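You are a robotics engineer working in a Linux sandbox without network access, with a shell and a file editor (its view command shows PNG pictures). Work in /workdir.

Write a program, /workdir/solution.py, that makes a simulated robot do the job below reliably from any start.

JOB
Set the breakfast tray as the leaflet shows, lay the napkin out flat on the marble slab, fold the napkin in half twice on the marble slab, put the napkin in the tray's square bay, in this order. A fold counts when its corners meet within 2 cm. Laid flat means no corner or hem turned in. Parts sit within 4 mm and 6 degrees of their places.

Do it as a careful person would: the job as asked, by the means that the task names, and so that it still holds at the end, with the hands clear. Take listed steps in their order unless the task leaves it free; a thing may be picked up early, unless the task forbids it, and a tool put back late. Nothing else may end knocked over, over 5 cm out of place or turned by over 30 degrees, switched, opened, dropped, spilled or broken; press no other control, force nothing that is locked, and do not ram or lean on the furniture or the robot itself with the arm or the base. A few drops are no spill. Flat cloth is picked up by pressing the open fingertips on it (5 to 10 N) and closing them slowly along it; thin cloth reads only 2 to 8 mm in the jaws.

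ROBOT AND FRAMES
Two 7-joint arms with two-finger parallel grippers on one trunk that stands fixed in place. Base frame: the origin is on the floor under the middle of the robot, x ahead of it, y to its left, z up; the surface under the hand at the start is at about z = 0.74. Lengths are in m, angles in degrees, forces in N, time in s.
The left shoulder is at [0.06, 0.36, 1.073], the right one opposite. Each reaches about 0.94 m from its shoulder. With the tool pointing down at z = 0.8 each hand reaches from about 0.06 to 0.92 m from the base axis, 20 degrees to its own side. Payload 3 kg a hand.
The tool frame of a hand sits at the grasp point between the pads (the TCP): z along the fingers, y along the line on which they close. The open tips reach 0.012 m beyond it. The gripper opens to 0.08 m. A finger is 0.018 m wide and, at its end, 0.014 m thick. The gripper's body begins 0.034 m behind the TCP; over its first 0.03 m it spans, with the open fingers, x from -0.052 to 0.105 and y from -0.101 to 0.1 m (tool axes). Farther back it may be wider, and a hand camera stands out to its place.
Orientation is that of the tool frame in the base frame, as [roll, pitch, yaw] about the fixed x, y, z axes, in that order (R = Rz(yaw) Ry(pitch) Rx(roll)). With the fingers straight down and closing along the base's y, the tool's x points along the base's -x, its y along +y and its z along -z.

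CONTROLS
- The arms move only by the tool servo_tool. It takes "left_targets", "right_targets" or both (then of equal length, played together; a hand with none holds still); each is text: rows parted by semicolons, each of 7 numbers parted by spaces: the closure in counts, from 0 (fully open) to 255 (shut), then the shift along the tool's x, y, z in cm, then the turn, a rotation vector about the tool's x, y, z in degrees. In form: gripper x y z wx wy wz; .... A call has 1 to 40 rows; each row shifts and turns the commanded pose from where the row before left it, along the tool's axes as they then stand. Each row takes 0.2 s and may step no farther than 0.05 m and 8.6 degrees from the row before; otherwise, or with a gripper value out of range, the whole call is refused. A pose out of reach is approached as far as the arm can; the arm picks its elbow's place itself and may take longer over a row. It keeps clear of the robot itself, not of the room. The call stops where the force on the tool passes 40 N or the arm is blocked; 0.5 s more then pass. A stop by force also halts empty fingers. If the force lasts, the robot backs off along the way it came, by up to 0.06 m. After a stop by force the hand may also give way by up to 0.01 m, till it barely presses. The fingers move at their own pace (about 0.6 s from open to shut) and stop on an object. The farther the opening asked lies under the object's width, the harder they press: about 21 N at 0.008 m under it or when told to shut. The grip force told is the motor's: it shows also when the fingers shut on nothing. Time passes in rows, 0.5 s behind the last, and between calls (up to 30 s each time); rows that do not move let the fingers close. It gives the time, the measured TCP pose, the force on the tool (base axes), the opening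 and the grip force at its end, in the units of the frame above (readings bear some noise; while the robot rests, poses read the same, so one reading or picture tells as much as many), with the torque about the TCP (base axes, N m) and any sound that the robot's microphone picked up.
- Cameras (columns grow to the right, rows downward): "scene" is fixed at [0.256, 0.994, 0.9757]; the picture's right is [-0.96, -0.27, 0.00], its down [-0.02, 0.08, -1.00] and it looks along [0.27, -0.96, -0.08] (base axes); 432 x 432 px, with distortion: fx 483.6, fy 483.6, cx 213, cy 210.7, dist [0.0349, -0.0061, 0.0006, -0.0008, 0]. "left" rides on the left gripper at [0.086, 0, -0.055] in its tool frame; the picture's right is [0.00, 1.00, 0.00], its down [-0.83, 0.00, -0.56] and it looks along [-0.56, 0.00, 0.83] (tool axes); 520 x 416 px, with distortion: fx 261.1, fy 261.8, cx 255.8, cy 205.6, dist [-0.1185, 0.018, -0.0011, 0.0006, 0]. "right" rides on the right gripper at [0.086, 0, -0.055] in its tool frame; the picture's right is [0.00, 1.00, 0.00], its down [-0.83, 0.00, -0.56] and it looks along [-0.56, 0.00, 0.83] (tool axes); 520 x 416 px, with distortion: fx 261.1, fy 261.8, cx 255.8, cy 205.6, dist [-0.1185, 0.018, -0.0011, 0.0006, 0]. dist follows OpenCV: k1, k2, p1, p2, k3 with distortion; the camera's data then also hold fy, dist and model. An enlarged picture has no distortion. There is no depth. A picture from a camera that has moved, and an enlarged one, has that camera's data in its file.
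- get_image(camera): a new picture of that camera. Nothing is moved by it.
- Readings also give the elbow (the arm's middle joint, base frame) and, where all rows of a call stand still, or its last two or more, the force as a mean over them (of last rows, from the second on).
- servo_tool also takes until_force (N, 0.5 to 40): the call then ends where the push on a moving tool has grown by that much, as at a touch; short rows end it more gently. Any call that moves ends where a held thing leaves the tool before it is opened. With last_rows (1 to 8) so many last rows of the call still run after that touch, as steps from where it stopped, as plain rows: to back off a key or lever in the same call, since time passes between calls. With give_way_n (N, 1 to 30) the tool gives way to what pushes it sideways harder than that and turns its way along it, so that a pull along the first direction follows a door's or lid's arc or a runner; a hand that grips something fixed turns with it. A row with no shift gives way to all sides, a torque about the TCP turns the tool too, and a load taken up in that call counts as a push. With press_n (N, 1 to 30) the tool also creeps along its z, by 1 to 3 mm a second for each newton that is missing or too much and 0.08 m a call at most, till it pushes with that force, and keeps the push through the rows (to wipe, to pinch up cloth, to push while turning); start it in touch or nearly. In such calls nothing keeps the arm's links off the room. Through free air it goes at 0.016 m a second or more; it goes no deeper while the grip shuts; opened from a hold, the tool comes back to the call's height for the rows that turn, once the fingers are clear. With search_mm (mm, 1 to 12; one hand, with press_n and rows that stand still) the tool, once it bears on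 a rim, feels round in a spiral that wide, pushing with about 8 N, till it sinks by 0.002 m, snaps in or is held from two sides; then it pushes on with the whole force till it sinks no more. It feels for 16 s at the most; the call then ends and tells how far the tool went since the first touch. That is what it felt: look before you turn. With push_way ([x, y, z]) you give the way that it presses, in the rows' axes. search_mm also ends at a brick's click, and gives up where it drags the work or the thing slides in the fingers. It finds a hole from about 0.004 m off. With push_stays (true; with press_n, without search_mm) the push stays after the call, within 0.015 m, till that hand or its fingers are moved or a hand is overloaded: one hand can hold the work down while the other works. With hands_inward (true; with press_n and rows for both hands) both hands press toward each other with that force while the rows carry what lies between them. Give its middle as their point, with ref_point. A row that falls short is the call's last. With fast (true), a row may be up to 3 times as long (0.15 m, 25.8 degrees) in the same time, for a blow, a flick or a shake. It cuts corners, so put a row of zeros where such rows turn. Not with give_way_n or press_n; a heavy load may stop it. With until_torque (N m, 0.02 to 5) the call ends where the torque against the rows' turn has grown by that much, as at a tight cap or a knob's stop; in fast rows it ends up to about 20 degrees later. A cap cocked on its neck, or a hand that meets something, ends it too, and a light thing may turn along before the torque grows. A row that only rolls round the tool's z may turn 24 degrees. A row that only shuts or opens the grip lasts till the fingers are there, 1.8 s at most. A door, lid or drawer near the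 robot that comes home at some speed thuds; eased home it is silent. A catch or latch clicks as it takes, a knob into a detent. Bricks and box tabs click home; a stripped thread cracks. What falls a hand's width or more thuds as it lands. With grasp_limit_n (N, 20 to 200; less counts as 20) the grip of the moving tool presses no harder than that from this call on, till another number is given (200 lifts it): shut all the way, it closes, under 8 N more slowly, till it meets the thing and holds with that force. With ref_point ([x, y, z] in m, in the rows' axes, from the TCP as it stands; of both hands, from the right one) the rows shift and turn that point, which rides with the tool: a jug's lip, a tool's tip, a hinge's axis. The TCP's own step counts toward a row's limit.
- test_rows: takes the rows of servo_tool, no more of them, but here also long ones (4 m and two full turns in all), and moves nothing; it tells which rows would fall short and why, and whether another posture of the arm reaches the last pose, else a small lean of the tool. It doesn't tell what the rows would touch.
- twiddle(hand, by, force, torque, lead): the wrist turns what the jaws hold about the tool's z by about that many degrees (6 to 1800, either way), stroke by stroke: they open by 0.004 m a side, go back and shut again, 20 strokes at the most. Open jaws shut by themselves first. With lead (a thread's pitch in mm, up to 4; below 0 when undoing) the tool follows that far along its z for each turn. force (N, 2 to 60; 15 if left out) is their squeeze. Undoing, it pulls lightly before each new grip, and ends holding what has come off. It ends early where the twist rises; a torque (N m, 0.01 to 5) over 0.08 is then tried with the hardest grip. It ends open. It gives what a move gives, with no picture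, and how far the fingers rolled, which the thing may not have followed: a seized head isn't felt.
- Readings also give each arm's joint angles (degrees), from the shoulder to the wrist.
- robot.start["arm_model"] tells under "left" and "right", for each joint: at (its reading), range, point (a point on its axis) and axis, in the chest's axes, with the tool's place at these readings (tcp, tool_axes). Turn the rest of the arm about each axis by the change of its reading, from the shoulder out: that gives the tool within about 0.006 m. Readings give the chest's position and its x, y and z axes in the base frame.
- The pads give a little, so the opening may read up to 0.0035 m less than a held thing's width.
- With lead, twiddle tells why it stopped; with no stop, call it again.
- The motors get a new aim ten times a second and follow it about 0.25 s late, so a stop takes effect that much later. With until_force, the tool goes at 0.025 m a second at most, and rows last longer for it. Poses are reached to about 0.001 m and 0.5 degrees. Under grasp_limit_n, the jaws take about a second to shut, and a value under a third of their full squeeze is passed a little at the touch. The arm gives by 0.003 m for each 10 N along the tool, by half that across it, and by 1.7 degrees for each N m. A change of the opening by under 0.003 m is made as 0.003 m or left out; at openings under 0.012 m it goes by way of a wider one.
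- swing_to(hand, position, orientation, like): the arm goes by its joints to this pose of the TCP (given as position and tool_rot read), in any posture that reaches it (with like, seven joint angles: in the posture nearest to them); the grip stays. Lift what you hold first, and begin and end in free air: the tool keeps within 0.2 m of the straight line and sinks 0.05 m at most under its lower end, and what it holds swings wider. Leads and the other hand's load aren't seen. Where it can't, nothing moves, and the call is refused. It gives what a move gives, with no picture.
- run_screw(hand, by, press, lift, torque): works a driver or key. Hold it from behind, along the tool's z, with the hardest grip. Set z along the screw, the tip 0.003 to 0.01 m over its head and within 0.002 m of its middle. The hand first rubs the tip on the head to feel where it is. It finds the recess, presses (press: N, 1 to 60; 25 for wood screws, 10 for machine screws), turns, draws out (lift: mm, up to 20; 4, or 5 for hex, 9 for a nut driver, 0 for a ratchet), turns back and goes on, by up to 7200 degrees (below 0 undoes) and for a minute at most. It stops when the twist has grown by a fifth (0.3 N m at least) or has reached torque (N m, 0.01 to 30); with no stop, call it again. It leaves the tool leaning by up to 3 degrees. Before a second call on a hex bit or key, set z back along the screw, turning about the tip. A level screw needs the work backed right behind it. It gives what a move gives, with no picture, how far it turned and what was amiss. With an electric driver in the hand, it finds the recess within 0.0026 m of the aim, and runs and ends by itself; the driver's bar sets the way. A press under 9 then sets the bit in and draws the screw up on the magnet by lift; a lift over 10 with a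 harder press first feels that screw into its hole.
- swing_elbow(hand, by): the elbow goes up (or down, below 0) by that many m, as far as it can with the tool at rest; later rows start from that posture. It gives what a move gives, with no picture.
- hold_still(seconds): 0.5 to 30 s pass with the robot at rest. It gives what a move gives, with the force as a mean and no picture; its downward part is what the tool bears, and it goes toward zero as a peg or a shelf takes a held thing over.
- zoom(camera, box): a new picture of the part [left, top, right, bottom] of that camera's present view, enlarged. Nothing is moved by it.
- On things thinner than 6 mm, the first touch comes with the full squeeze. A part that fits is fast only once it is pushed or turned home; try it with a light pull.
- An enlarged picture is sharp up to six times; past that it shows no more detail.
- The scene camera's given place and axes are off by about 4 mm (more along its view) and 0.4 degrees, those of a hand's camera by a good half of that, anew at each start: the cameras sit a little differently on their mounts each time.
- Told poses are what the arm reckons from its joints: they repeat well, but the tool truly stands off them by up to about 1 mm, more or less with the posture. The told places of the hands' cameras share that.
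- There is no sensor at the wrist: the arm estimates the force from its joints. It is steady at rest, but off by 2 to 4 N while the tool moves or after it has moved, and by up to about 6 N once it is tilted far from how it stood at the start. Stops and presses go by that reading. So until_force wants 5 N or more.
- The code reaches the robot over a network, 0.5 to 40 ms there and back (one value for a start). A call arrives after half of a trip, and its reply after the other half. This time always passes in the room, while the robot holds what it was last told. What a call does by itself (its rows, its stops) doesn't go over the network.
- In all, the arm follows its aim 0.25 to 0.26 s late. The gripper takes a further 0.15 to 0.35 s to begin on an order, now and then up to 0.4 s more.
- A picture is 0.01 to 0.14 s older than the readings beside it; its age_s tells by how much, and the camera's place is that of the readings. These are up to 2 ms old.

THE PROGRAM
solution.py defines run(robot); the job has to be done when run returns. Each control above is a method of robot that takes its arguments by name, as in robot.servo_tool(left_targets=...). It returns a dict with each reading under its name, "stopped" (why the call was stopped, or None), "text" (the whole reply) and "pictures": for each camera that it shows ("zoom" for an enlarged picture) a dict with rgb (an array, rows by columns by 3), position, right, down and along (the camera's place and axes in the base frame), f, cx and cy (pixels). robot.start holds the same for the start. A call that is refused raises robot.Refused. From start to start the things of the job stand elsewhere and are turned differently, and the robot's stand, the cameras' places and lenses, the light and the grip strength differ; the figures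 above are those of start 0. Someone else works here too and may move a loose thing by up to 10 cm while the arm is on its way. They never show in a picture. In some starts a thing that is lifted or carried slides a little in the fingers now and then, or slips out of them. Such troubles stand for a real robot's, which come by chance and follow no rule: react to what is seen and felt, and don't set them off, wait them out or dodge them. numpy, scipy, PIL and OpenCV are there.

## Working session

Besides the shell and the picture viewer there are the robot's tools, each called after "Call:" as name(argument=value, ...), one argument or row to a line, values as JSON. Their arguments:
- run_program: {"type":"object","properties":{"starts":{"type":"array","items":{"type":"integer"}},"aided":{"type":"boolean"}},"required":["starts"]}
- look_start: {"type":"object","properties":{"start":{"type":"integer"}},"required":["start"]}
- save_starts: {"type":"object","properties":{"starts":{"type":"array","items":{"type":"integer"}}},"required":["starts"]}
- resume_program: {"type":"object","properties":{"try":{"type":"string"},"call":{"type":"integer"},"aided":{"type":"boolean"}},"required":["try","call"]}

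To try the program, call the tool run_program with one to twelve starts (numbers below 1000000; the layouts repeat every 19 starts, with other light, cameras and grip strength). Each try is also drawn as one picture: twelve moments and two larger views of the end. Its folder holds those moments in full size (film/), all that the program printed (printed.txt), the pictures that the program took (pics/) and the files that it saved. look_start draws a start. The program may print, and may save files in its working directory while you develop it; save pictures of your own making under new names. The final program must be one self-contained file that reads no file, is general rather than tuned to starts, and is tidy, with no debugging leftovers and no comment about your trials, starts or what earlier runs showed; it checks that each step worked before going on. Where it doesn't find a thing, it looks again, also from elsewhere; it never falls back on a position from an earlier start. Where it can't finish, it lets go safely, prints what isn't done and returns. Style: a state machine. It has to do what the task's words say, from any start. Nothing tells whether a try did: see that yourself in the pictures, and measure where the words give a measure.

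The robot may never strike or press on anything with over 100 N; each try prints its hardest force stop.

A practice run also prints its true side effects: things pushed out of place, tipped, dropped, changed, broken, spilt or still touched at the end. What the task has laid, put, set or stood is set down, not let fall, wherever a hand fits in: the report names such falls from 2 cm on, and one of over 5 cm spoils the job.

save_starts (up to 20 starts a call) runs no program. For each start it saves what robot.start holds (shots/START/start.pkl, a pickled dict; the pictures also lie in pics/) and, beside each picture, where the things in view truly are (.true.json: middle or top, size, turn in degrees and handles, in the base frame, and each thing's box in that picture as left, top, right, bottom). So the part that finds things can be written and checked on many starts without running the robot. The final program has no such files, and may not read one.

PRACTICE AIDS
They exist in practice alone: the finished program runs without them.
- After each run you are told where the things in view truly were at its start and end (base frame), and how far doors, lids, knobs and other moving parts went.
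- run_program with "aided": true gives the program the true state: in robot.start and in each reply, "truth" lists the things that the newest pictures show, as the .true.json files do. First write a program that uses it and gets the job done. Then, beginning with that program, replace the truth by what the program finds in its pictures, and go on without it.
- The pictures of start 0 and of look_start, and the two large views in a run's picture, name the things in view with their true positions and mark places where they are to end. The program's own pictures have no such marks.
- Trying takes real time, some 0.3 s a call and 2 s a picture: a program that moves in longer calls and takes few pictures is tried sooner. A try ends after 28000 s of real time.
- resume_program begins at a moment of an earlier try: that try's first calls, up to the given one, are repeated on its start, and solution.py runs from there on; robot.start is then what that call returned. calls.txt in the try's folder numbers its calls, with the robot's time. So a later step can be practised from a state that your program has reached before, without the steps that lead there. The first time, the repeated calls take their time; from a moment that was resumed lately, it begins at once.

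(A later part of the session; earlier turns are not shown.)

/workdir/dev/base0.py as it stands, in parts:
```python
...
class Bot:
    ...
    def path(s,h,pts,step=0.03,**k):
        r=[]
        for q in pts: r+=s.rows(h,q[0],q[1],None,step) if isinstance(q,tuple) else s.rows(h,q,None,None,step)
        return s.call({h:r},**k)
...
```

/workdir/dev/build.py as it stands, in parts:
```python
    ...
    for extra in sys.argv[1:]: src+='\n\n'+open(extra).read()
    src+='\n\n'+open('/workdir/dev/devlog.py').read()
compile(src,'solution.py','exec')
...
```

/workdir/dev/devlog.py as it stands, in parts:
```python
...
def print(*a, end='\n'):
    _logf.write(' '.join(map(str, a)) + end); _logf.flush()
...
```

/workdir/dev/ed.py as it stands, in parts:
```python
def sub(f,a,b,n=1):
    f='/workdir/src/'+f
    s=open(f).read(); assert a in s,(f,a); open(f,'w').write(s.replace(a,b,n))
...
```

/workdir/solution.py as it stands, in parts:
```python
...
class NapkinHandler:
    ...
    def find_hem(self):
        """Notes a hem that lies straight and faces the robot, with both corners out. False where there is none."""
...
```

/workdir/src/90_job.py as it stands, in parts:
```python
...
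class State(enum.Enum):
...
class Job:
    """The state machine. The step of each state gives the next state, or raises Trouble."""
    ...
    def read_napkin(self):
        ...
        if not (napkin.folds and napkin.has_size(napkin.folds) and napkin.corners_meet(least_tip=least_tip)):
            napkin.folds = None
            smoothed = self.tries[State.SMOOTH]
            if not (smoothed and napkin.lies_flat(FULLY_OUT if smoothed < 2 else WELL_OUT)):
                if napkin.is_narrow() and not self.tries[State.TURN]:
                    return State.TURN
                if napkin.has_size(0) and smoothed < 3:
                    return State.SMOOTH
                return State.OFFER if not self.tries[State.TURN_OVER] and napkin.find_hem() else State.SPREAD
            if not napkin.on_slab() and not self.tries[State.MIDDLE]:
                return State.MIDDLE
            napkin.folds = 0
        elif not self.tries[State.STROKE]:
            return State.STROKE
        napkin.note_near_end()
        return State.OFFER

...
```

Call:
run_program(
  starts=[430,431,432,433,434,435,436,437,438,439,440,441],
)

```text
start 430: the program ran to its end; ended at 1036 s after 580 calls; force stops 0; side effects: none; picture: runs/067_start430/film.png
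truly, at the start (base frame, m): blue coffee beaker middle [0.719, 0.211, 0.773], turned -146.0 degrees; small honey pot middle [0.83, 0.221, 0.766], turned 34.0 degrees; yellow egg cup middle [0.75, 0.333, 0.763], turned -42.0 degrees; boiled egg middle [0.627, 0.196, 0.767], turned -132.0 degrees; salt shaker middle [0.554, 0.193, 0.769], turned -176.0 degrees; pepper shaker middle [0.527, 0.251, 0.769], turned -90.0 degrees; napkin middle [0.588, -0.06, 0.755], its own corners [[0.611, -0.02, 0.741], [0.678, -0.07, 0.741], [0.615, -0.14, 0.741], [0.462, 0.007, 0.741]], 36% lying open; marble slab top [0.645, -0.06, 0.74], turned 90.0 degrees; tray's square bay top [0.571, -0.406, 0.747], turned -90.0 degrees; wooden egg rest middle [0.61, 0.32, 0.749], turned -90.0 degrees; fat ball middle [0.505, 0.45, 0.781], turned -90.0 degrees; red feeder roof middle [0.675, 0.5, 0.78], turned 0.0 degrees; fat ball middle [0.505, 0.53, 0.781], turned -90.0 degrees; breakfast tray middle [0.638, -0.406, 0.756], turned -90.0 degrees; breakfast leaflet middle [0.917, -0.061, 0.873], turned -94.0 degrees; fat ball middle [0.505, 0.61, 0.781], turned -90.0 degrees
truly, at the end (base frame, m): blue coffee beaker middle [0.777, -0.478, 0.78], turned 64.0 degrees; small honey pot middle [0.776, -0.332, 0.773], turned 35.0 degrees; yellow egg cup middle [0.761, -0.406, 0.77], turned -42.0 degrees; boiled egg middle [0.761, -0.406, 0.802], turned -147.0 degrees; salt shaker middle [0.705, -0.337, 0.776], turned 94.0 degrees; pepper shaker middle [0.705, -0.476, 0.776], turned -150.0 degrees; green butter pot middle [0.699, -0.405, 0.761], turned 37.0 degrees; napkin middle [0.573, -0.399, 0.75], its own corners [[0.493, -0.322, 0.753], [0.499, -0.32, 0.747], [0.498, -0.32, 0.748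], [0.498, -0.319, 0.749]], 26% lying open; marble slab top [0.645, -0.06, 0.74], turned 90.0 degrees; tray's square bay top [0.571, -0.406, 0.747], turned -90.0 degrees; slotted plant pot middle [0.505, -0.61, 0.771], turned -90.0 degrees; slotted plant pot middle [0.505, -0.693, 0.771], turned -90.0 degrees; level float middle [0.59, -0.605, 0.785], turned -90.0 degrees; slotted plant pot middle [0.505, -0.776, 0.771], turned -90.0 degrees; cork stopper middle [0.665, -0.603, 0.765], turned -90.0 degrees; red feeder roof middle [0.675, 0.5, 0.78], turned 0.0 degrees
The tray is set, and the napkin lies folded in its bay.

start 431: the program ran to its end; ended at 1492 s after 832 calls; force stops 0; side effects: none; picture: runs/067_start431/film.png
truly, at the start (base frame, m): blue coffee beaker middle [0.455, 0.23, 0.773], turned 37.0 degrees; small honey pot middle [0.634, 0.225, 0.766], turned 140.0 degrees; yellow egg cup middle [0.715, 0.355, 0.763], turned -48.0 degrees; boiled egg middle [0.717, 0.281, 0.767], turned -85.0 degrees; salt shaker middle [0.364, 0.322, 0.769], turned -137.0 degrees; pepper shaker middle [0.538, 0.195, 0.769], turned -79.0 degrees; green butter pot middle [0.547, 0.247, 0.754], turned -87.0 degrees; napkin middle [0.476, -0.088, 0.756], its own corners [[0.509, -0.056, 0.741], [0.575, -0.097, 0.741], [0.463, -0.225, 0.741], [0.383, 0.0, 0.741]], 35% lying open; marble slab top [0.545, -0.06, 0.74], turned 90.0 degrees; tray's square bay top [0.471, -0.406, 0.747], turned -90.0 degrees; wooden egg rest middle [0.51, 0.32, 0.749], turned -90.0 degrees; breakfast tray middle [0.538, -0.406, 0.756], turned -90.0 degrees; fat ball middle [0.405, 0.45, 0.781], turned -90.0 degrees; red feeder roof middle [0.575, 0.5,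 0.78], turned 0.0 degrees; breakfast leaflet middle [0.811, -0.051, 0.873], turned -90.0 degrees; fat ball middle [0.405, 0.53, 0.781], turned -90.0 degrees
truly, at the end (base frame, m): blue coffee beaker middle [0.455, 0.23, 0.773], turned 37.0 degrees; small honey pot middle [0.634, 0.225, 0.766], turned 140.0 degrees; yellow egg cup middle [0.66, -0.406, 0.77], turned 135.0 degrees; boiled egg middle [0.671, 0.091, 0.76], turned -32.0 degrees; salt shaker middle [0.364, 0.322, 0.769], turned -137.0 degrees; pepper shaker middle [0.538, 0.195, 0.769], turned -79.0 degrees; green butter pot middle [0.547, 0.247, 0.754], turned -87.0 degrees; napkin middle [0.476, -0.088, 0.756], its own corners [[0.509, -0.056, 0.741], [0.575, -0.097, 0.741], [0.463, -0.225, 0.741], [0.383, 0.0, 0.741]], 35% lying open; marble slab top [0.545, -0.06, 0.74], turned 90.0 degrees; tray's square bay top [0.471, -0.406, 0.747], turned -90.0 degrees; slotted plant pot middle [0.405, -0.61, 0.771], turned -90.0 degrees; fat ball middle [0.405, 0.45, 0.781], turned -90.0 degrees; level float middle [0.49, -0.605, 0.785], turned -90.0 degrees; slotted plant pot middle [0.405, -0.693, 0.771], turned -90.0 degrees; red feeder roof middle [0.575, 0.5, 0.78], turned 0.0 degrees; cork stopper middle [0.565, -0.603, 0.765], turned -90.0 degrees
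Trouble while seating a part: the egg is not where it was.
Trouble while standing a fallen part up: no hand can get at the fallen egg.
Trouble while standing a fallen part up: the egg is not where it seemed to be.
Trouble while standing a fallen part up: the egg is not where it seemed to be.
Trouble while standing a fallen part up: the egg is not where it seemed to be.
Trouble while standing a fallen part up: the egg is not where it seemed to be.
Trouble while standing a fallen part up: the egg is not where it seemed to be.
Trouble while standing a fallen part up: the egg is not where it seemed to be.
Trouble while seating a part: the egg is nowhere to be seen.
Trouble while standing a fallen part up: the egg is not where it seemed to be.
Trouble while standing a fallen part up: the egg is not where it seemed to be.
Trouble while seating a part: the egg is nowhere to be seen.
Trouble while seating a part: the egg is nowhere to be seen.
Trouble while standing a fallen part up: the egg is not where it seemed to be.
Trouble while seating a part: the egg is nowhere to be seen.
Gave up putting a held part aside. Not done: seat the egg, seat the honey pot, seat the beaker, seat the butter pot, seat the salt shaker, seat the pepper shaker, lay the napkin flat and fold it once, fold it a second time, put it in the bay.

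start 432: the program ran to its end; ended at 886 s after 516 calls; force stops 0; side effects: none; picture: runs/067_start432/film.png
truly, at the start (base frame, m): blue coffee beaker middle [0.377, 0.318, 0.773], turned 169.0 degrees; small honey pot middle [0.515, 0.179, 0.766], turned 90.0 degrees; yellow egg cup middle [0.602, 0.244, 0.763], turned -98.0 degrees; boiled egg middle [0.398, 0.233, 0.767], turned -148.0 degrees; salt shaker middle [0.496, 0.252, 0.769], turned -28.0 degrees; pepper shaker middle [0.653, 0.354, 0.769], turned -22.0 degrees; green butter pot middle [0.453, 0.33, 0.754], turned 93.0 degrees; napkin middle [0.494, -0.045, 0.753], its own corners [[0.527, -0.013, 0.741], [0.595, -0.073, 0.741], [0.525, -0.192, 0.741], [0.347, 0.01, 0.741]], 38% lying open; marble slab top [0.545, -0.06, 0.74], turned 90.0 degrees; tray's square bay top [0.471, -0.406, 0.747], turned -90.0 degrees; breakfast tray middle [0.538, -0.406, 0.756], turned -90.0 degrees; wooden egg rest middle [0.51, 0.32, 0.749], turned -90.0 degrees; red feeder roof middle [0.575, 0.5, 0.78], turned 0.0 degrees; fat ball middle [0.405, 0.45, 0.781], turned -90.0 degrees; breakfast leaflet middle [0.814, 0.033, 0.873], turned -85.0 degrees; fat ball middle [0.405, 0.53, 0.781], turned -90.0 degrees
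truly, at the end (base frame, m): blue coffee beaker middle [0.676, -0.479, 0.78], turned 18.0 degrees; small honey pot middle [0.676, -0.334, 0.773], turned 103.0 degrees; yellow egg cup middle [0.66, -0.406, 0.77], turned -119.0 degrees; boiled egg middle [0.66, -0.405, 0.802], turned 141.0 degrees; salt shaker middle [0.605, -0.336, 0.776], turned -118.0 degrees; pepper shaker middle [0.606, -0.476, 0.776], turned -22.0 degrees; green butter pot middle [0.602, -0.405, 0.761], turned 4.0 degrees; napkin middle [0.47, -0.399, 0.75], its own corners [[0.398, -0.315, 0.751], [0.393, -0.322, 0.752], [0.39, -0.324, 0.752], [0.399, -0.317, 0.752]], 25% lying open; marble slab top [0.545, -0.06, 0.74], turned 90.0 degrees; tray's square bay top [0.471, -0.406, 0.747], turned -90.0 degrees; fat ball middle [0.405, 0.53, 0.781], turned -90.0 degrees; fat ball middle [0.405, 0.61, 0.781], turned -90.0 degrees; slotted plant pot middle [0.405, -0.61, 0.771], turned -90.0 degrees; fat ball middle [0.405, 0.45, 0.781], turned -90.0 degrees; level float middle [0.49, -0.605, 0.785], turned -90.0 degrees; slotted plant pot middle [0.405, -0.693, 0.771], turned -90.0 degrees
The tray is set, and the napkin lies folded in its bay.

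start 433: the program ran to its end; ended at 1123 s after 616 calls; force stops 0; side effects: none; picture: runs/067_start433/film.png
truly, at the start (base frame, m): blue coffee beaker middle [0.66, 0.289, 0.773], turned -142.0 degrees; small honey pot middle [0.759, 0.391, 0.766], turned 10.0 degrees; yellow egg cup middle [0.574, 0.338, 0.763], turned -82.0 degrees; boiled egg middle [0.626, 0.429, 0.767], turned 114.0 degrees; salt shaker middle [0.39, 0.299, 0.769], turned 6.0 degrees; pepper shaker middle [0.396, 0.397, 0.769], turned -24.0 degrees; green butter pot middle [0.471, 0.315, 0.754], turned -175.0 degrees; napkin middle [0.533, 0.043, 0.756], its own corners [[0.548, 0.08, 0.741], [0.623, 0.043, 0.746], [0.57, -0.077, 0.741], [0.401, 0.103, 0.742]], 35% lying open; marble slab top [0.545, 0.04, 0.74], turned 90.0 degrees; tray's square bay top [0.471, -0.306, 0.747], turned -90.0 degrees; breakfast tray middle [0.538, -0.306, 0.756], turned -90.0 degrees; breakfast leaflet middle [0.821, 0.035, 0.873], turned -88.0 degrees; wooden egg rest middle [0.51, 0.42, 0.749], turned -90.0 degrees; fat ball middle [0.405, 0.55, 0.781], turned -90.0 degrees; cork stopper middle [0.565, -0.503, 0.765], turned -90.0 degrees; red feeder roof middle [0.575, 0.6, 0.78], turned 0.0 degrees
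truly, at the end (base frame, m): blue coffee beaker middle [0.676, -0.378, 0.78], turned 82.0 degrees; small honey pot middle [0.675, -0.234, 0.773], turned -19.0 degrees; yellow egg cup middle [0.661, -0.306, 0.77], turned -157.0 degrees; boiled egg middle [0.661, -0.306, 0.802], turned 114.0 degrees; salt shaker middle [0.604, -0.236, 0.776], turned -85.0 degrees; pepper shaker middle [0.605, -0.376, 0.776], turned -83.0 degrees; green butter pot middle [0.601, -0.307, 0.761], turned 50.0 degrees; napkin middle [0.473, -0.305, 0.75], its own corners [[0.4, -0.22, 0.755], [0.401, -0.223, 0.748], [0.4, -0.221, 0.749], [0.408, -0.219, 0.754]], 25% lying open; marble slab top [0.545, 0.04, 0.74], turned 90.0 degrees; tray's square bay top [0.471, -0.306, 0.747], turned -90.0 degrees; fat ball middle [0.405, 0.55, 0.781], turned -90.0 degrees; fat ball middle [0.405, 0.63, 0.781], turned -90.0 degrees; slotted plant pot middle [0.405, -0.593, 0.771], turned -90.0 degrees; slotted plant pot middle [0.405, -0.51, 0.771], turned -90.0 degrees; level float middle [0.49, -0.505, 0.785], turned -90.0 degrees; slotted plant pot middle [0.405, -0.676, 0.771], turned -90.0 degrees
Trouble while seating a part: the pepper shaker is not where it was.
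The tray is set, and the napkin lies folded in its bay.

start 434: the program ran to its end; ended at 1109 s after 651 calls; force stops 0; side effects: none; picture: runs/067_start434/film.png
truly, at the start (base frame, m): blue coffee beaker middle [0.625, 0.324, 0.773], turned -130.0 degrees; small honey pot middle [0.487, 0.299, 0.766], turned 161.0 degrees; yellow egg cup middle [0.38, 0.455, 0.763], turned 6.0 degrees; boiled egg middle [0.45, 0.424, 0.767], turned -110.0 degrees; salt shaker middle [0.426, 0.329, 0.769], turned 173.0 degrees; pepper shaker middle [0.387, 0.382, 0.769], turned -28.0 degrees; green butter pot middle [0.662, 0.449, 0.754], turned -121.0 degrees; napkin middle [0.503, 0.085, 0.755], its own corners [[0.53, 0.114, 0.741], [0.602, 0.072, 0.741], [0.526, -0.058, 0.741], [0.372, 0.141, 0.742]], 35% lying open; marble slab top [0.545, 0.04, 0.74], turned 90.0 degrees; tray's square bay top [0.471, -0.306, 0.747], turned -90.0 degrees; wooden egg rest middle [0.51, 0.42, 0.749], turned -90.0 degrees; breakfast tray middle [0.538, -0.306, 0.756], turned -90.0 degrees; breakfast leaflet middle [0.818, 0.097, 0.873], turned -94.0 degrees; fat ball middle [0.405, 0.55, 0.781], turned -90.0 degrees; red feeder roof middle [0.575, 0.6, 0.78], turned 0.0 degrees; fat ball middle [0.405, 0.63, 0.781], turned -90.0 degrees
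truly, at the end (base frame, m): blue coffee beaker middle [0.677, -0.377, 0.78], turned 125.0 degrees; small honey pot middle [0.675, -0.234, 0.773], turned 131.0 degrees; yellow egg cup middle [0.66, -0.305, 0.77], turned -9.0 degrees; boiled egg middle [0.66, -0.305, 0.802], turned -65.0 degrees; salt shaker middle [0.605, -0.236, 0.776], turned 69.0 degrees; pepper shaker middle [0.605, -0.375, 0.776], turned -88.0 degrees; green butter pot middle [0.602, -0.306, 0.761], turned -148.0 degrees; napkin middle [0.469, -0.302, 0.751], its own corners [[0.395, -0.223, 0.75], [0.392, -0.224, 0.749], [0.385, -0.228, 0.748], [0.397, -0.224, 0.755]], 26% lying open; marble slab top [0.545, 0.04, 0.74], turned 90.0 degrees; tray's square bay top [0.471, -0.306, 0.747], turned -90.0 degrees; fat ball middle [0.405, 0.55, 0.781], turned -90.0 degrees; fat ball middle [0.405, 0.63, 0.781], turned -90.0 degrees; slotted plant pot middle [0.405, -0.593, 0.771], turned -90.0 degrees; slotted plant pot middle [0.405, -0.51, 0.771], turned -90.0 degrees; level float middle [0.49, -0.505, 0.785], turned -90.0 degrees; slotted plant pot middle [0.405, -0.676, 0.771], turned -90.0 degrees
Trouble while seating a part: the egg cup is not where it was.
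Trouble while seating a part: the right hand was stopped on its way (stopped in row 12 (right hand): the held thing left the tool; the commanded pose is now the measured one).
Trouble while laying the napkin flat: the napkin was not caught.
The tray is set, and the napkin lies folded in its bay.

start 435: the program ran to its end; ended at 2020 s after 1128 calls; force stops 0; side effects: none; picture: runs/067_start435/film.png
truly, at the start (base frame, m): blue coffee beaker middle [0.843, 0.279, 0.773], turned 122.0 degrees; small honey pot middle [0.499, 0.259, 0.766], turned -169.0 degrees; yellow egg cup middle [0.472, 0.397, 0.763], turned 13.0 degrees; boiled egg middle [0.417, 0.307, 0.767], turned -101.0 degrees; salt shaker middle [0.711, 0.322, 0.769], turned 44.0 degrees; pepper shaker middle [0.677, 0.232, 0.769], turned -154.0 degrees; green butter pot middle [0.438, 0.235, 0.754], turned -13.0 degrees; napkin middle [0.575, 0.016, 0.756], its own corners [[0.622, 0.049, 0.741], [0.648, -0.031, 0.758], [0.57, -0.116, 0.741], [0.498, 0.133, 0.741]], 34% lying open; marble slab top [0.595, -0.01, 0.74], turned 90.0 degrees; tray's square bay top [0.521, -0.356, 0.747], turned -90.0 degrees; wooden egg rest middle [0.56, 0.37, 0.749], turned -90.0 degrees; breakfast tray middle [0.588, -0.356, 0.756], turned -90.0 degrees; fat ball middle [0.455, 0.5, 0.781], turned -90.0 degrees; red feeder roof middle [0.625, 0.55, 0.78], turned 0.0 degrees; breakfast leaflet middle [0.858, 0.004, 0.873], turned -82.0 degrees; fat ball middle [0.455, 0.58, 0.781], turned -90.0 degrees
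truly, at the end (base frame, m): blue coffee beaker middle [0.726, -0.429, 0.78], turned 1.0 degrees; small honey pot middle [0.725, -0.283, 0.773], turned -132.0 degrees; yellow egg cup middle [0.711, -0.356, 0.77], turned -2.0 degrees; boiled egg middle [0.711, -0.356, 0.802], turned -174.0 degrees; salt shaker middle [0.655, -0.286, 0.776], turned -58.0 degrees; pepper shaker middle [0.655, -0.427, 0.776], turned 130.0 degrees; green butter pot middle [0.649, -0.355, 0.761], turned -89.0 degrees; napkin middle [0.652, 0.102, 0.744], its own corners [[0.773, -0.083, 0.748], [0.629, 0.175, 0.759], [0.57, 0.299, 0.747], [0.486, -0.007, 0.741]], 70% lying open; marble slab top [0.595, -0.01, 0.74], turned 90.0 degrees; tray's square bay top [0.521, -0.356, 0.747], turned -90.0 degrees; fat ball middle [0.455, 0.5, 0.781], turned -90.0 degrees; slotted plant pot middle [0.455, -0.56, 0.771], turned -90.0 degrees; fat ball middle [0.455, 0.66, 0.781], turned -90.0 degrees; slotted plant pot middle [0.455, -0.643, 0.771], turned -90.0 degrees; level float middle [0.54, -0.555, 0.785], turned -90.0 degrees; slotted plant pot middle [0.455, -0.726, 0.771], turned -90.0 degrees
Trouble while seating a part: the honey pot is not where it was.
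Trouble while sliding the napkin to the table's edge: the right hand cannot get over the napkin.
Trouble while sliding the napkin to the table's edge: the right hand cannot get over the napkin.
Trouble while sliding the napkin to the table's edge: the right hand cannot get over the napkin.
Trouble while sliding the napkin to the table's edge: the right hand cannot get over the napkin.
Trouble while sliding the napkin to the table's edge: the right hand cannot get over the napkin.
Trouble while sliding the napkin to the table's edge: the right hand cannot get over the napkin.
Trouble while sliding the napkin to the table's edge: the right hand cannot get over the napkin.
Trouble while sliding the napkin to the table's edge: the right hand cannot get over the napkin.
Trouble while sliding the napkin to the table's edge: the right hand cannot get over the napkin.
Trouble while sliding the napkin to the table's edge: the right hand cannot get over the napkin.
Trouble while sliding the napkin to the table's edge: the right hand cannot get over the napkin.
Trouble while sliding the napkin to the table's edge: the right hand cannot get over the napkin.
Trouble while sliding the napkin to the table's edge: the right hand cannot get over the napkin.
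Trouble while sliding the napkin to the table's edge: the right hand cannot get over the napkin.
Trouble while sliding the napkin to the table's edge: the right hand cannot get over the napkin.
Trouble while sliding the napkin to the table's edge: the right hand cannot get over the napkin.
Gave up sliding the napkin to the table's edge. Not done: lay the napkin flat and fold it once, fold it a second time, put it in the bay.

start 436: the program ran to its end; ended at 1559 s after 855 calls; force stops 0; side effects: none; picture: runs/067_start436/film.png
truly, at the start (base frame, m): blue coffee beaker middle [0.81, 0.336, 0.773], turned -60.0 degrees; small honey pot middle [0.698, 0.419, 0.766], turned 13.0 degrees; yellow egg cup middle [0.609, 0.336, 0.763], turned -156.0 degrees; boiled egg middle [0.48, 0.309, 0.767], turned -82.0 degrees; salt shaker middle [0.486, 0.373, 0.769], turned -62.0 degrees; pepper shaker middle [0.541, 0.292, 0.769], turned -85.0 degrees; green butter pot middle [0.466, 0.456, 0.754], turned -93.0 degrees; napkin middle [0.575, 0.026, 0.756], its own corners [[0.607, 0.074, 0.741], [0.681, 0.018, 0.746], [0.603, -0.067, 0.741], [0.444, 0.108, 0.742]], 35% lying open; marble slab top [0.595, 0.04, 0.74], turned 90.0 degrees; tray's square bay top [0.521, -0.306, 0.747], turned -90.0 degrees; wooden egg rest middle [0.56, 0.42, 0.749], turned -90.0 degrees; breakfast tray middle [0.588, -0.306, 0.756], turned -90.0 degrees; fat ball middle [0.455, 0.55, 0.781], turned -90.0 degrees; breakfast leaflet middle [0.83, 0.056, 0.873], turned -94.0 degrees; red feeder roof middle [0.625, 0.6, 0.78], turned 0.0 degrees; fat ball middle [0.455, 0.63, 0.781], turned -90.0 degrees
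truly, at the end (base frame, m): blue coffee beaker middle [0.726, -0.379, 0.78], turned -166.0 degrees; small honey pot middle [0.726, -0.234, 0.773], turned 58.0 degrees; yellow egg cup middle [0.711, -0.306, 0.77], turned 130.0 degrees; boiled egg middle [0.711, -0.306, 0.802], turned -173.0 degrees; salt shaker middle [0.655, -0.237, 0.776], turned 178.0 degrees; pepper shaker middle [0.654, -0.376, 0.776], turned -160.0 degrees; green butter pot middle [0.648, -0.306, 0.761], turned -24.0 degrees; napkin middle [0.522, -0.3, 0.75], its own corners [[0.445, -0.223, 0.756], [0.445, -0.221, 0.75], [0.445, -0.223, 0.748], [0.451, -0.221, 0.748]], 25% lying open; marble slab top [0.595, 0.04, 0.74], turned 90.0 degrees; tray's square bay top [0.521, -0.306, 0.747], turned -90.0 degrees; slotted plant pot middle [0.455, -0.593, 0.771], turned -90.0 degrees; slotted plant pot middle [0.455, -0.51, 0.771], turned -90.0 degrees; slotted plant pot middle [0.455, -0.676, 0.771], turned -90.0 degrees; level float middle [0.54, -0.505, 0.785], turned -90.0 degrees; parsley seedling middle [0.455, -0.753, 0.787], turned -90.0 degrees; red feeder roof middle [0.625, 0.6, 0.78], turned 0.0 degrees
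The tray is set, and the napkin lies folded in its bay.

start 437: the program ran to its end; ended at 2029 s after 1036 calls; force stops 0; side effects: none; picture: runs/067_start437/film.png
truly, at the start (base frame, m): blue coffee beaker middle [0.46, 0.215, 0.773], turned 96.0 degrees; small honey pot middle [0.704, 0.304, 0.766], turned 170.0 degrees; yellow egg cup middle [0.799, 0.211, 0.763], turned -121.0 degrees; boiled egg middle [0.585, 0.213, 0.767], turned -59.0 degrees; salt shaker middle [0.571, 0.343, 0.769], turned -16.0 degrees; pepper shaker middle [0.379, 0.354, 0.769], turned -150.0 degrees; green butter pot middle [0.323, 0.206, 0.754], turned -157.0 degrees; napkin middle [0.409, -0.063, 0.755], its own corners [[0.443, -0.031, 0.741], [0.498, -0.092, 0.759], [0.437, -0.184, 0.741], [0.303, 0.031, 0.743]], 33% lying open; marble slab top [0.495, -0.06, 0.74], turned 90.0 degrees; tray's square bay top [0.421, -0.406, 0.747], turned -90.0 degrees; wooden egg rest middle [0.46, 0.32, 0.749], turned -90.0 degrees; breakfast leaflet middle [0.738, -0.061, 0.873], turned -94.0 degrees; breakfast tray middle [0.488, -0.406, 0.756], turned -90.0 degrees; red feeder roof middle [0.525, 0.5, 0.78], turned 0.0 degrees; fat ball middle [0.355, 0.45, 0.781], turned -90.0 degrees
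truly, at the end (base frame, m): blue coffee beaker middle [0.627, -0.478, 0.78], turned -54.0 degrees; small honey pot middle [0.627, -0.336, 0.773], turned 93.0 degrees; yellow egg cup middle [0.611, -0.406, 0.77], turned -124.0 degrees; boiled egg middle [0.611, -0.406, 0.802], turned -90.0 degrees; salt shaker middle [0.555, -0.336, 0.776], turned -62.0 degrees; pepper shaker middle [0.555, -0.476, 0.776], turned 135.0 degrees; green butter pot middle [0.549, -0.407, 0.761], turned 133.0 degrees; napkin middle [0.434, -0.024, 0.742], its own corners [[0.519, -0.179, 0.751], [0.502, -0.176, 0.757], [0.504, 0.129, 0.743], [0.506, 0.136, 0.744]], 50% lying open; marble slab top [0.495, -0.06, 0.74], turned 90.0 degrees; tray's square bay top [0.421, -0.406, 0.747], turned -90.0 degrees; fat ball middle [0.355, 0.53, 0.781], turned -90.0 degrees; fat ball middle [0.355, 0.61, 0.781], turned -90.0 degrees; level float middle [0.44, -0.605, 0.785], turned -90.0 degrees; slotted plant pot middle [0.355, -0.61, 0.771], turned -90.0 degrees; fat ball middle [0.355, 0.45, 0.781], turned -90.0 degrees; cork stopper middle [0.515, -0.603, 0.765], turned -90.0 degrees
Trouble while folding the napkin: the napkin's end was not well caught.
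Gave up looking at the napkin. Not done: fold it a second time, put it in the bay.

start 438: the program ran to its end; ended at 872 s after 499 calls; force stops 0; side effects: none; picture: runs/067_start438/film.png
truly, at the start (base frame, m): blue coffee beaker middle [0.672, 0.2, 0.773], turned -5.0 degrees; small honey pot middle [0.672, 0.307, 0.766], turned 75.0 degrees; yellow egg cup middle [0.588, 0.185, 0.763], turned -89.0 degrees; salt shaker middle [0.512, 0.217, 0.769], turned 134.0 degrees; pepper shaker middle [0.744, 0.307, 0.769], turned 138.0 degrees; green butter pot middle [0.451, 0.226, 0.754], turned -135.0 degrees; napkin middle [0.537, -0.094, 0.753], its own corners [[0.565, -0.07, 0.74], [0.629, -0.139, 0.75], [0.541, -0.24, 0.741], [0.404, -0.033, 0.742]], 35% lying open; marble slab top [0.595, -0.06, 0.74], turned 90.0 degrees; tray's square bay top [0.521, -0.406, 0.747], turned -90.0 degrees; wooden egg rest middle [0.56, 0.32, 0.749], turned -90.0 degrees; breakfast tray middle [0.588, -0.406, 0.756], turned -90.0 degrees; breakfast leaflet middle [0.821, -0.058, 0.873], turned -88.0 degrees; fat ball middle [0.455, 0.45, 0.781], turned -90.0 degrees; red feeder roof middle [0.625, 0.5, 0.78], turned 0.0 degrees
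truly, at the end (base frame, m): blue coffee beaker middle [0.727, -0.478, 0.78], turned -80.0 degrees; small honey pot middle [0.726, -0.333, 0.773], turned 105.0 degrees; yellow egg cup middle [0.712, -0.405, 0.77], turned -105.0 degrees; boiled egg middle [0.712, -0.405, 0.802], turned 101.0 degrees; salt shaker middle [0.654, -0.336, 0.776], turned 45.0 degrees; pepper shaker middle [0.655, -0.475, 0.776], turned -12.0 degrees; green butter pot middle [0.652, -0.405, 0.761], turned -148.0 degrees; napkin middle [0.518, -0.398, 0.75], its own corners [[0.444, -0.318, 0.75], [0.443, -0.32, 0.75], [0.44, -0.322, 0.749], [0.442, -0.321, 0.755]], 26% lying open; marble slab top [0.595, -0.06, 0.74], turned 90.0 degrees; tray's square bay top [0.521, -0.406, 0.747], turned -90.0 degrees; fat ball middle [0.455, 0.53, 0.781], turned -90.0 degrees; fat ball middle [0.455, 0.61, 0.781], turned -90.0 degrees; slotted plant pot middle [0.455, -0.61, 0.771], turned -90.0 degrees; level float middle [0.54, -0.605, 0.785], turned -90.0 degrees; slotted plant pot middle [0.455, -0.693, 0.771], turned -90.0 degrees; short roof peg middle [0.45, 0.697, 0.767], turned -90.0 degrees
The tray is set, and the napkin lies folded in its bay.

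start 439: the program ran to its end; ended at 1071 s after 583 calls; force stops 0; side effects: none; picture: runs/067_start439/film.png
truly, at the start (base frame, m): blue coffee beaker middle [0.672, 0.186, 0.773], turned 3.0 degrees; small honey pot middle [0.627, 0.346, 0.766], turned 31.0 degrees; yellow egg cup middle [0.807, 0.224, 0.763], turned 154.0 degrees; boiled egg middle [0.515, 0.178, 0.767], turned 150.0 degrees; salt shaker middle [0.61, 0.202, 0.769], turned -177.0 degrees; pepper shaker middle [0.435, 0.189, 0.769], turned -88.0 degrees; napkin middle [0.513, -0.109, 0.757], its own corners [[0.552, -0.064, 0.741], [0.596, -0.12, 0.759], [0.563, -0.176, 0.749], [0.392, -0.033, 0.741]], 31% lying open; marble slab top [0.545, -0.06, 0.74], turned 90.0 degrees; tray's square bay top [0.471, -0.406, 0.747], turned -90.0 degrees; wooden egg rest middle [0.51, 0.32, 0.749], turned -90.0 degrees; breakfast tray middle [0.538, -0.406, 0.756], turned -90.0 degrees; breakfast leaflet middle [0.826, -0.055, 0.873], turned -89.0 degrees; red feeder roof middle [0.575, 0.5, 0.78], turned 0.0 degrees; fat ball middle [0.405, 0.45, 0.781], turned -90.0 degrees; fat ball middle [0.405, 0.53, 0.781], turned -90.0 degrees
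truly, at the end (base frame, m): blue coffee beaker middle [0.677, -0.477, 0.78], turned -56.0 degrees; small honey pot middle [0.675, -0.333, 0.773], turned 108.0 degrees; yellow egg cup middle [0.661, -0.405, 0.77], turned 78.0 degrees; boiled egg middle [0.661, -0.405, 0.802], turned 135.0 degrees; salt shaker middle [0.604, -0.336, 0.776], turned 108.0 degrees; pepper shaker middle [0.606, -0.475, 0.776], turned -148.0 degrees; green butter pot middle [0.6, -0.407, 0.761], turned -63.0 degrees; napkin middle [0.473, -0.4, 0.75], its own corners [[0.394, -0.321, 0.753], [0.394, -0.325, 0.748], [0.396, -0.323, 0.751], [0.422, -0.321, 0.75]], 25% lying open; marble slab top [0.545, -0.06, 0.74], turned 90.0 degrees; tray's square bay top [0.471, -0.406, 0.747], turned -90.0 degrees; slotted plant pot middle [0.405, -0.61, 0.771], turned -90.0 degrees; level float middle [0.49, -0.605, 0.785], turned -90.0 degrees; slotted plant pot middle [0.405, -0.693, 0.771], turned -90.0 degrees; cork stopper middle [0.565, -0.603, 0.765], turned -90.0 degrees; red feeder roof middle [0.575, 0.5, 0.78], turned 0.0 degrees; slotted plant pot middle [0.405, -0.776, 0.771], turned -90.0 degrees
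Trouble while seating a part: the egg cup is not where it was.
The tray is set, and the napkin lies folded in its bay.

start 440: the program ran to its end; ended at 1923 s after 928 calls; force stops 0; side effects: none; picture: runs/067_start440/film.png
truly, at the start (base frame, m): blue coffee beaker middle [0.787, 0.339, 0.773], turned 45.0 degrees; small honey pot middle [0.689, 0.233, 0.766], turned 94.0 degrees; yellow egg cup middle [0.587, 0.296, 0.763], turned -83.0 degrees; boiled egg middle [0.428, 0.277, 0.767], turned 45.0 degrees; pepper shaker middle [0.497, 0.42, 0.769], turned -18.0 degrees; green butter pot middle [0.529, 0.227, 0.754], turned 25.0 degrees; napkin middle [0.565, 0.051, 0.757], its own corners [[0.599, 0.079, 0.74], [0.652, 0.035, 0.771], [0.554, -0.025, 0.741], [0.473, 0.148, 0.742]], 33% lying open; marble slab top [0.595, -0.01, 0.74], turned 90.0 degrees; tray's square bay top [0.521, -0.356, 0.747], turned -90.0 degrees; wooden egg rest middle [0.56, 0.37, 0.749], turned -90.0 degrees; breakfast tray middle [0.588, -0.356, 0.756], turned -90.0 degrees; fat ball middle [0.455, 0.5, 0.781], turned -90.0 degrees; red feeder roof middle [0.625, 0.55, 0.78], turned 0.0 degrees; breakfast leaflet middle [0.854, -0.005, 0.873], turned -91.0 degrees; fat ball middle [0.455, 0.58, 0.781], turned -90.0 degrees; level float middle [0.54, -0.555, 0.785], turned -90.0 degrees
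truly, at the end (base frame, m): blue coffee beaker middle [0.727, -0.428, 0.78], turned -150.0 degrees; small honey pot middle [0.726, -0.283, 0.773], turned 113.0 degrees; yellow egg cup middle [0.711, -0.355, 0.77], turned -129.0 degrees; boiled egg middle [0.711, -0.355, 0.802], turned -1.0 degrees; salt shaker middle [0.656, -0.286, 0.776], turned -47.0 degrees; pepper shaker middle [0.656, -0.426, 0.776], turned -37.0 degrees; green butter pot middle [0.65, -0.355, 0.761], turned 66.0 degrees; napkin middle [0.523, -0.35, 0.75], its own corners [[0.443, -0.273, 0.751], [0.445, -0.272, 0.75], [0.445, -0.272, 0.749], [0.442, -0.274, 0.749]], 25% lying open; marble slab top [0.595, -0.01, 0.74], turned 90.0 degrees; tray's square bay top [0.521, -0.356, 0.747], turned -90.0 degrees; fat ball middle [0.455, 0.58, 0.781], turned -90.0 degrees; fat ball middle [0.455, 0.5, 0.781], turned -90.0 degrees; slotted plant pot middle [0.455, -0.56, 0.771], turned -90.0 degrees; slotted plant pot middle [0.455, -0.643, 0.771], turned -90.0 degrees; level float middle [0.54, -0.555, 0.785], turned -90.0 degrees; slotted plant pot middle [0.455, -0.726, 0.771], turned -90.0 degrees
Trouble while turning the napkin over: the napkin's end was not well caught.
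Trouble while folding the napkin: the napkin's end was not well caught.
The tray is set, and the napkin lies folded in its bay.

start 441: the program ran to its end; ended at 1534 s after 844 calls; force stops 0; side effects: none; picture: runs/067_start441/film.png
truly, at the start (base frame, m): blue coffee beaker middle [0.742, 0.414, 0.773], turned -73.0 degrees; small honey pot middle [0.644, 0.435, 0.766], turned 94.0 degrees; yellow egg cup middle [0.421, 0.345, 0.763], turned 30.0 degrees; boiled egg middle [0.739, 0.501, 0.767], turned 53.0 degrees; salt shaker middle [0.387, 0.495, 0.769], turned -3.0 degrees; pepper shaker middle [0.602, 0.37, 0.769], turned 33.0 degrees; green butter pot middle [0.365, 0.44, 0.754], turned 70.0 degrees; napkin middle [0.522, 0.062, 0.757], its own corners [[0.542, 0.096, 0.741], [0.621, 0.05, 0.767], [0.554, -0.043, 0.741], [0.385, 0.116, 0.741]], 37% lying open; marble slab top [0.545, 0.09, 0.74], turned 90.0 degrees; tray's square bay top [0.471, -0.256, 0.747], turned -90.0 degrees; breakfast leaflet middle [0.787, 0.093, 0.873], turned -92.0 degrees; wooden egg rest middle [0.51, 0.47, 0.749], turned -90.0 degrees; breakfast tray middle [0.538, -0.256, 0.756], turned -90.0 degrees; fat ball middle [0.405, 0.6, 0.781], turned -90.0 degrees; red feeder roof middle [0.575, 0.65, 0.78], turned 0.0 degrees; fat ball middle [0.405, 0.68, 0.781], turned -90.0 degrees
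truly, at the end (base frame, m): blue coffee beaker middle [0.677, -0.328, 0.78], turned 153.0 degrees; small honey pot middle [0.675, -0.185, 0.773], turned 42.0 degrees; yellow egg cup middle [0.661, -0.256, 0.77], turned -30.0 degrees; boiled egg middle [0.661, -0.256, 0.802], turned -127.0 degrees; salt shaker middle [0.604, -0.185, 0.776], turned -48.0 degrees; pepper shaker middle [0.606, -0.326, 0.776], turned -42.0 degrees; green butter pot middle [0.598, -0.255, 0.761], turned 18.0 degrees; napkin middle [0.468, -0.244, 0.75], its own corners [[0.389, -0.167, 0.751], [0.393, -0.169, 0.748], [0.391, -0.169, 0.752], [0.407, -0.154, 0.748]], 25% lying open; marble slab top [0.545, 0.09, 0.74], turned 90.0 degrees; tray's square bay top [0.471, -0.256, 0.747], turned -90.0 degrees; fat ball middle [0.405, 0.6, 0.781], turned -90.0 degrees; slotted plant pot middle [0.405, -0.543, 0.771], turned -90.0 degrees; slotted plant pot middle [0.405, -0.626, 0.771], turned -90.0 degrees; fat ball middle [0.405, 0.68, 0.781], turned -90.0 degrees; slotted plant pot middle [0.405, -0.46, 0.771], turned -90.0 degrees; parsley seedling middle [0.405, -0.703, 0.787], turned -90.0 degrees
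Trouble while seating a part: the left hand was stopped on its way (stopped in row 8 (left hand): the held thing left the tool; the commanded pose is now the measured one).
The tray is set, and the napkin lies folded in its bay.
```

```bash
cd /workdir; python3 - <<'E'
import sys; sys.path.insert(0,'/workdir/dev')
from ed import sub
sub('90_job.py','''                return State.OFFER if not self.tries[State.TURN_OVER] and napkin.find_hem() else State.SPREAD''','''                worth_turning = not self.tries[State.TURN_OVER] and self.tries[State.OFFER] < 4
                return State.OFFER if worth_turning and napkin.find_hem() else State.SPREAD''')
E
python3 dev/build.py final; python3 dev/lint.py; diff runs/067_start430/solution.py solution.py; awk 'length>120' solution.py | wc -l; grep -c "#dev\|open(\|import time" solution.py; python3 -c "import solution; print(solution.run, solution.Job.TIME_LIMIT)"
```

```text
2786 lines
undefined set()
unused {'__init__'}
attrs set()
7d6
< import time
2535c2534
<     TIME_LIMIT = 2000
---
>     TIME_LIMIT = 6000
2572c2571
<         state, began = State.LOOK_ROUND, time.time()
---
>         state = State.LOOK_ROUND
2576c2575
<             if self.visits[state] > most or self.arms.reading["clock"] > self.TIME_LIMIT or time.time() > began + 4560:
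---
>             if self.visits[state] > most or self.arms.reading["clock"] > self.TIME_LIMIT:
2707c2706,2707
<                 return State.OFFER if not self.tries[State.TURN_OVER] and napkin.find_hem() else State.SPREAD
---
>                 worth_turning = not self.tries[State.TURN_OVER] and self.tries[State.OFFER] < 4
>                 return State.OFFER if worth_turning and napkin.find_hem() else State.SPREAD
0
0
<function run at 0x7fb91d3167a0> 6000
```

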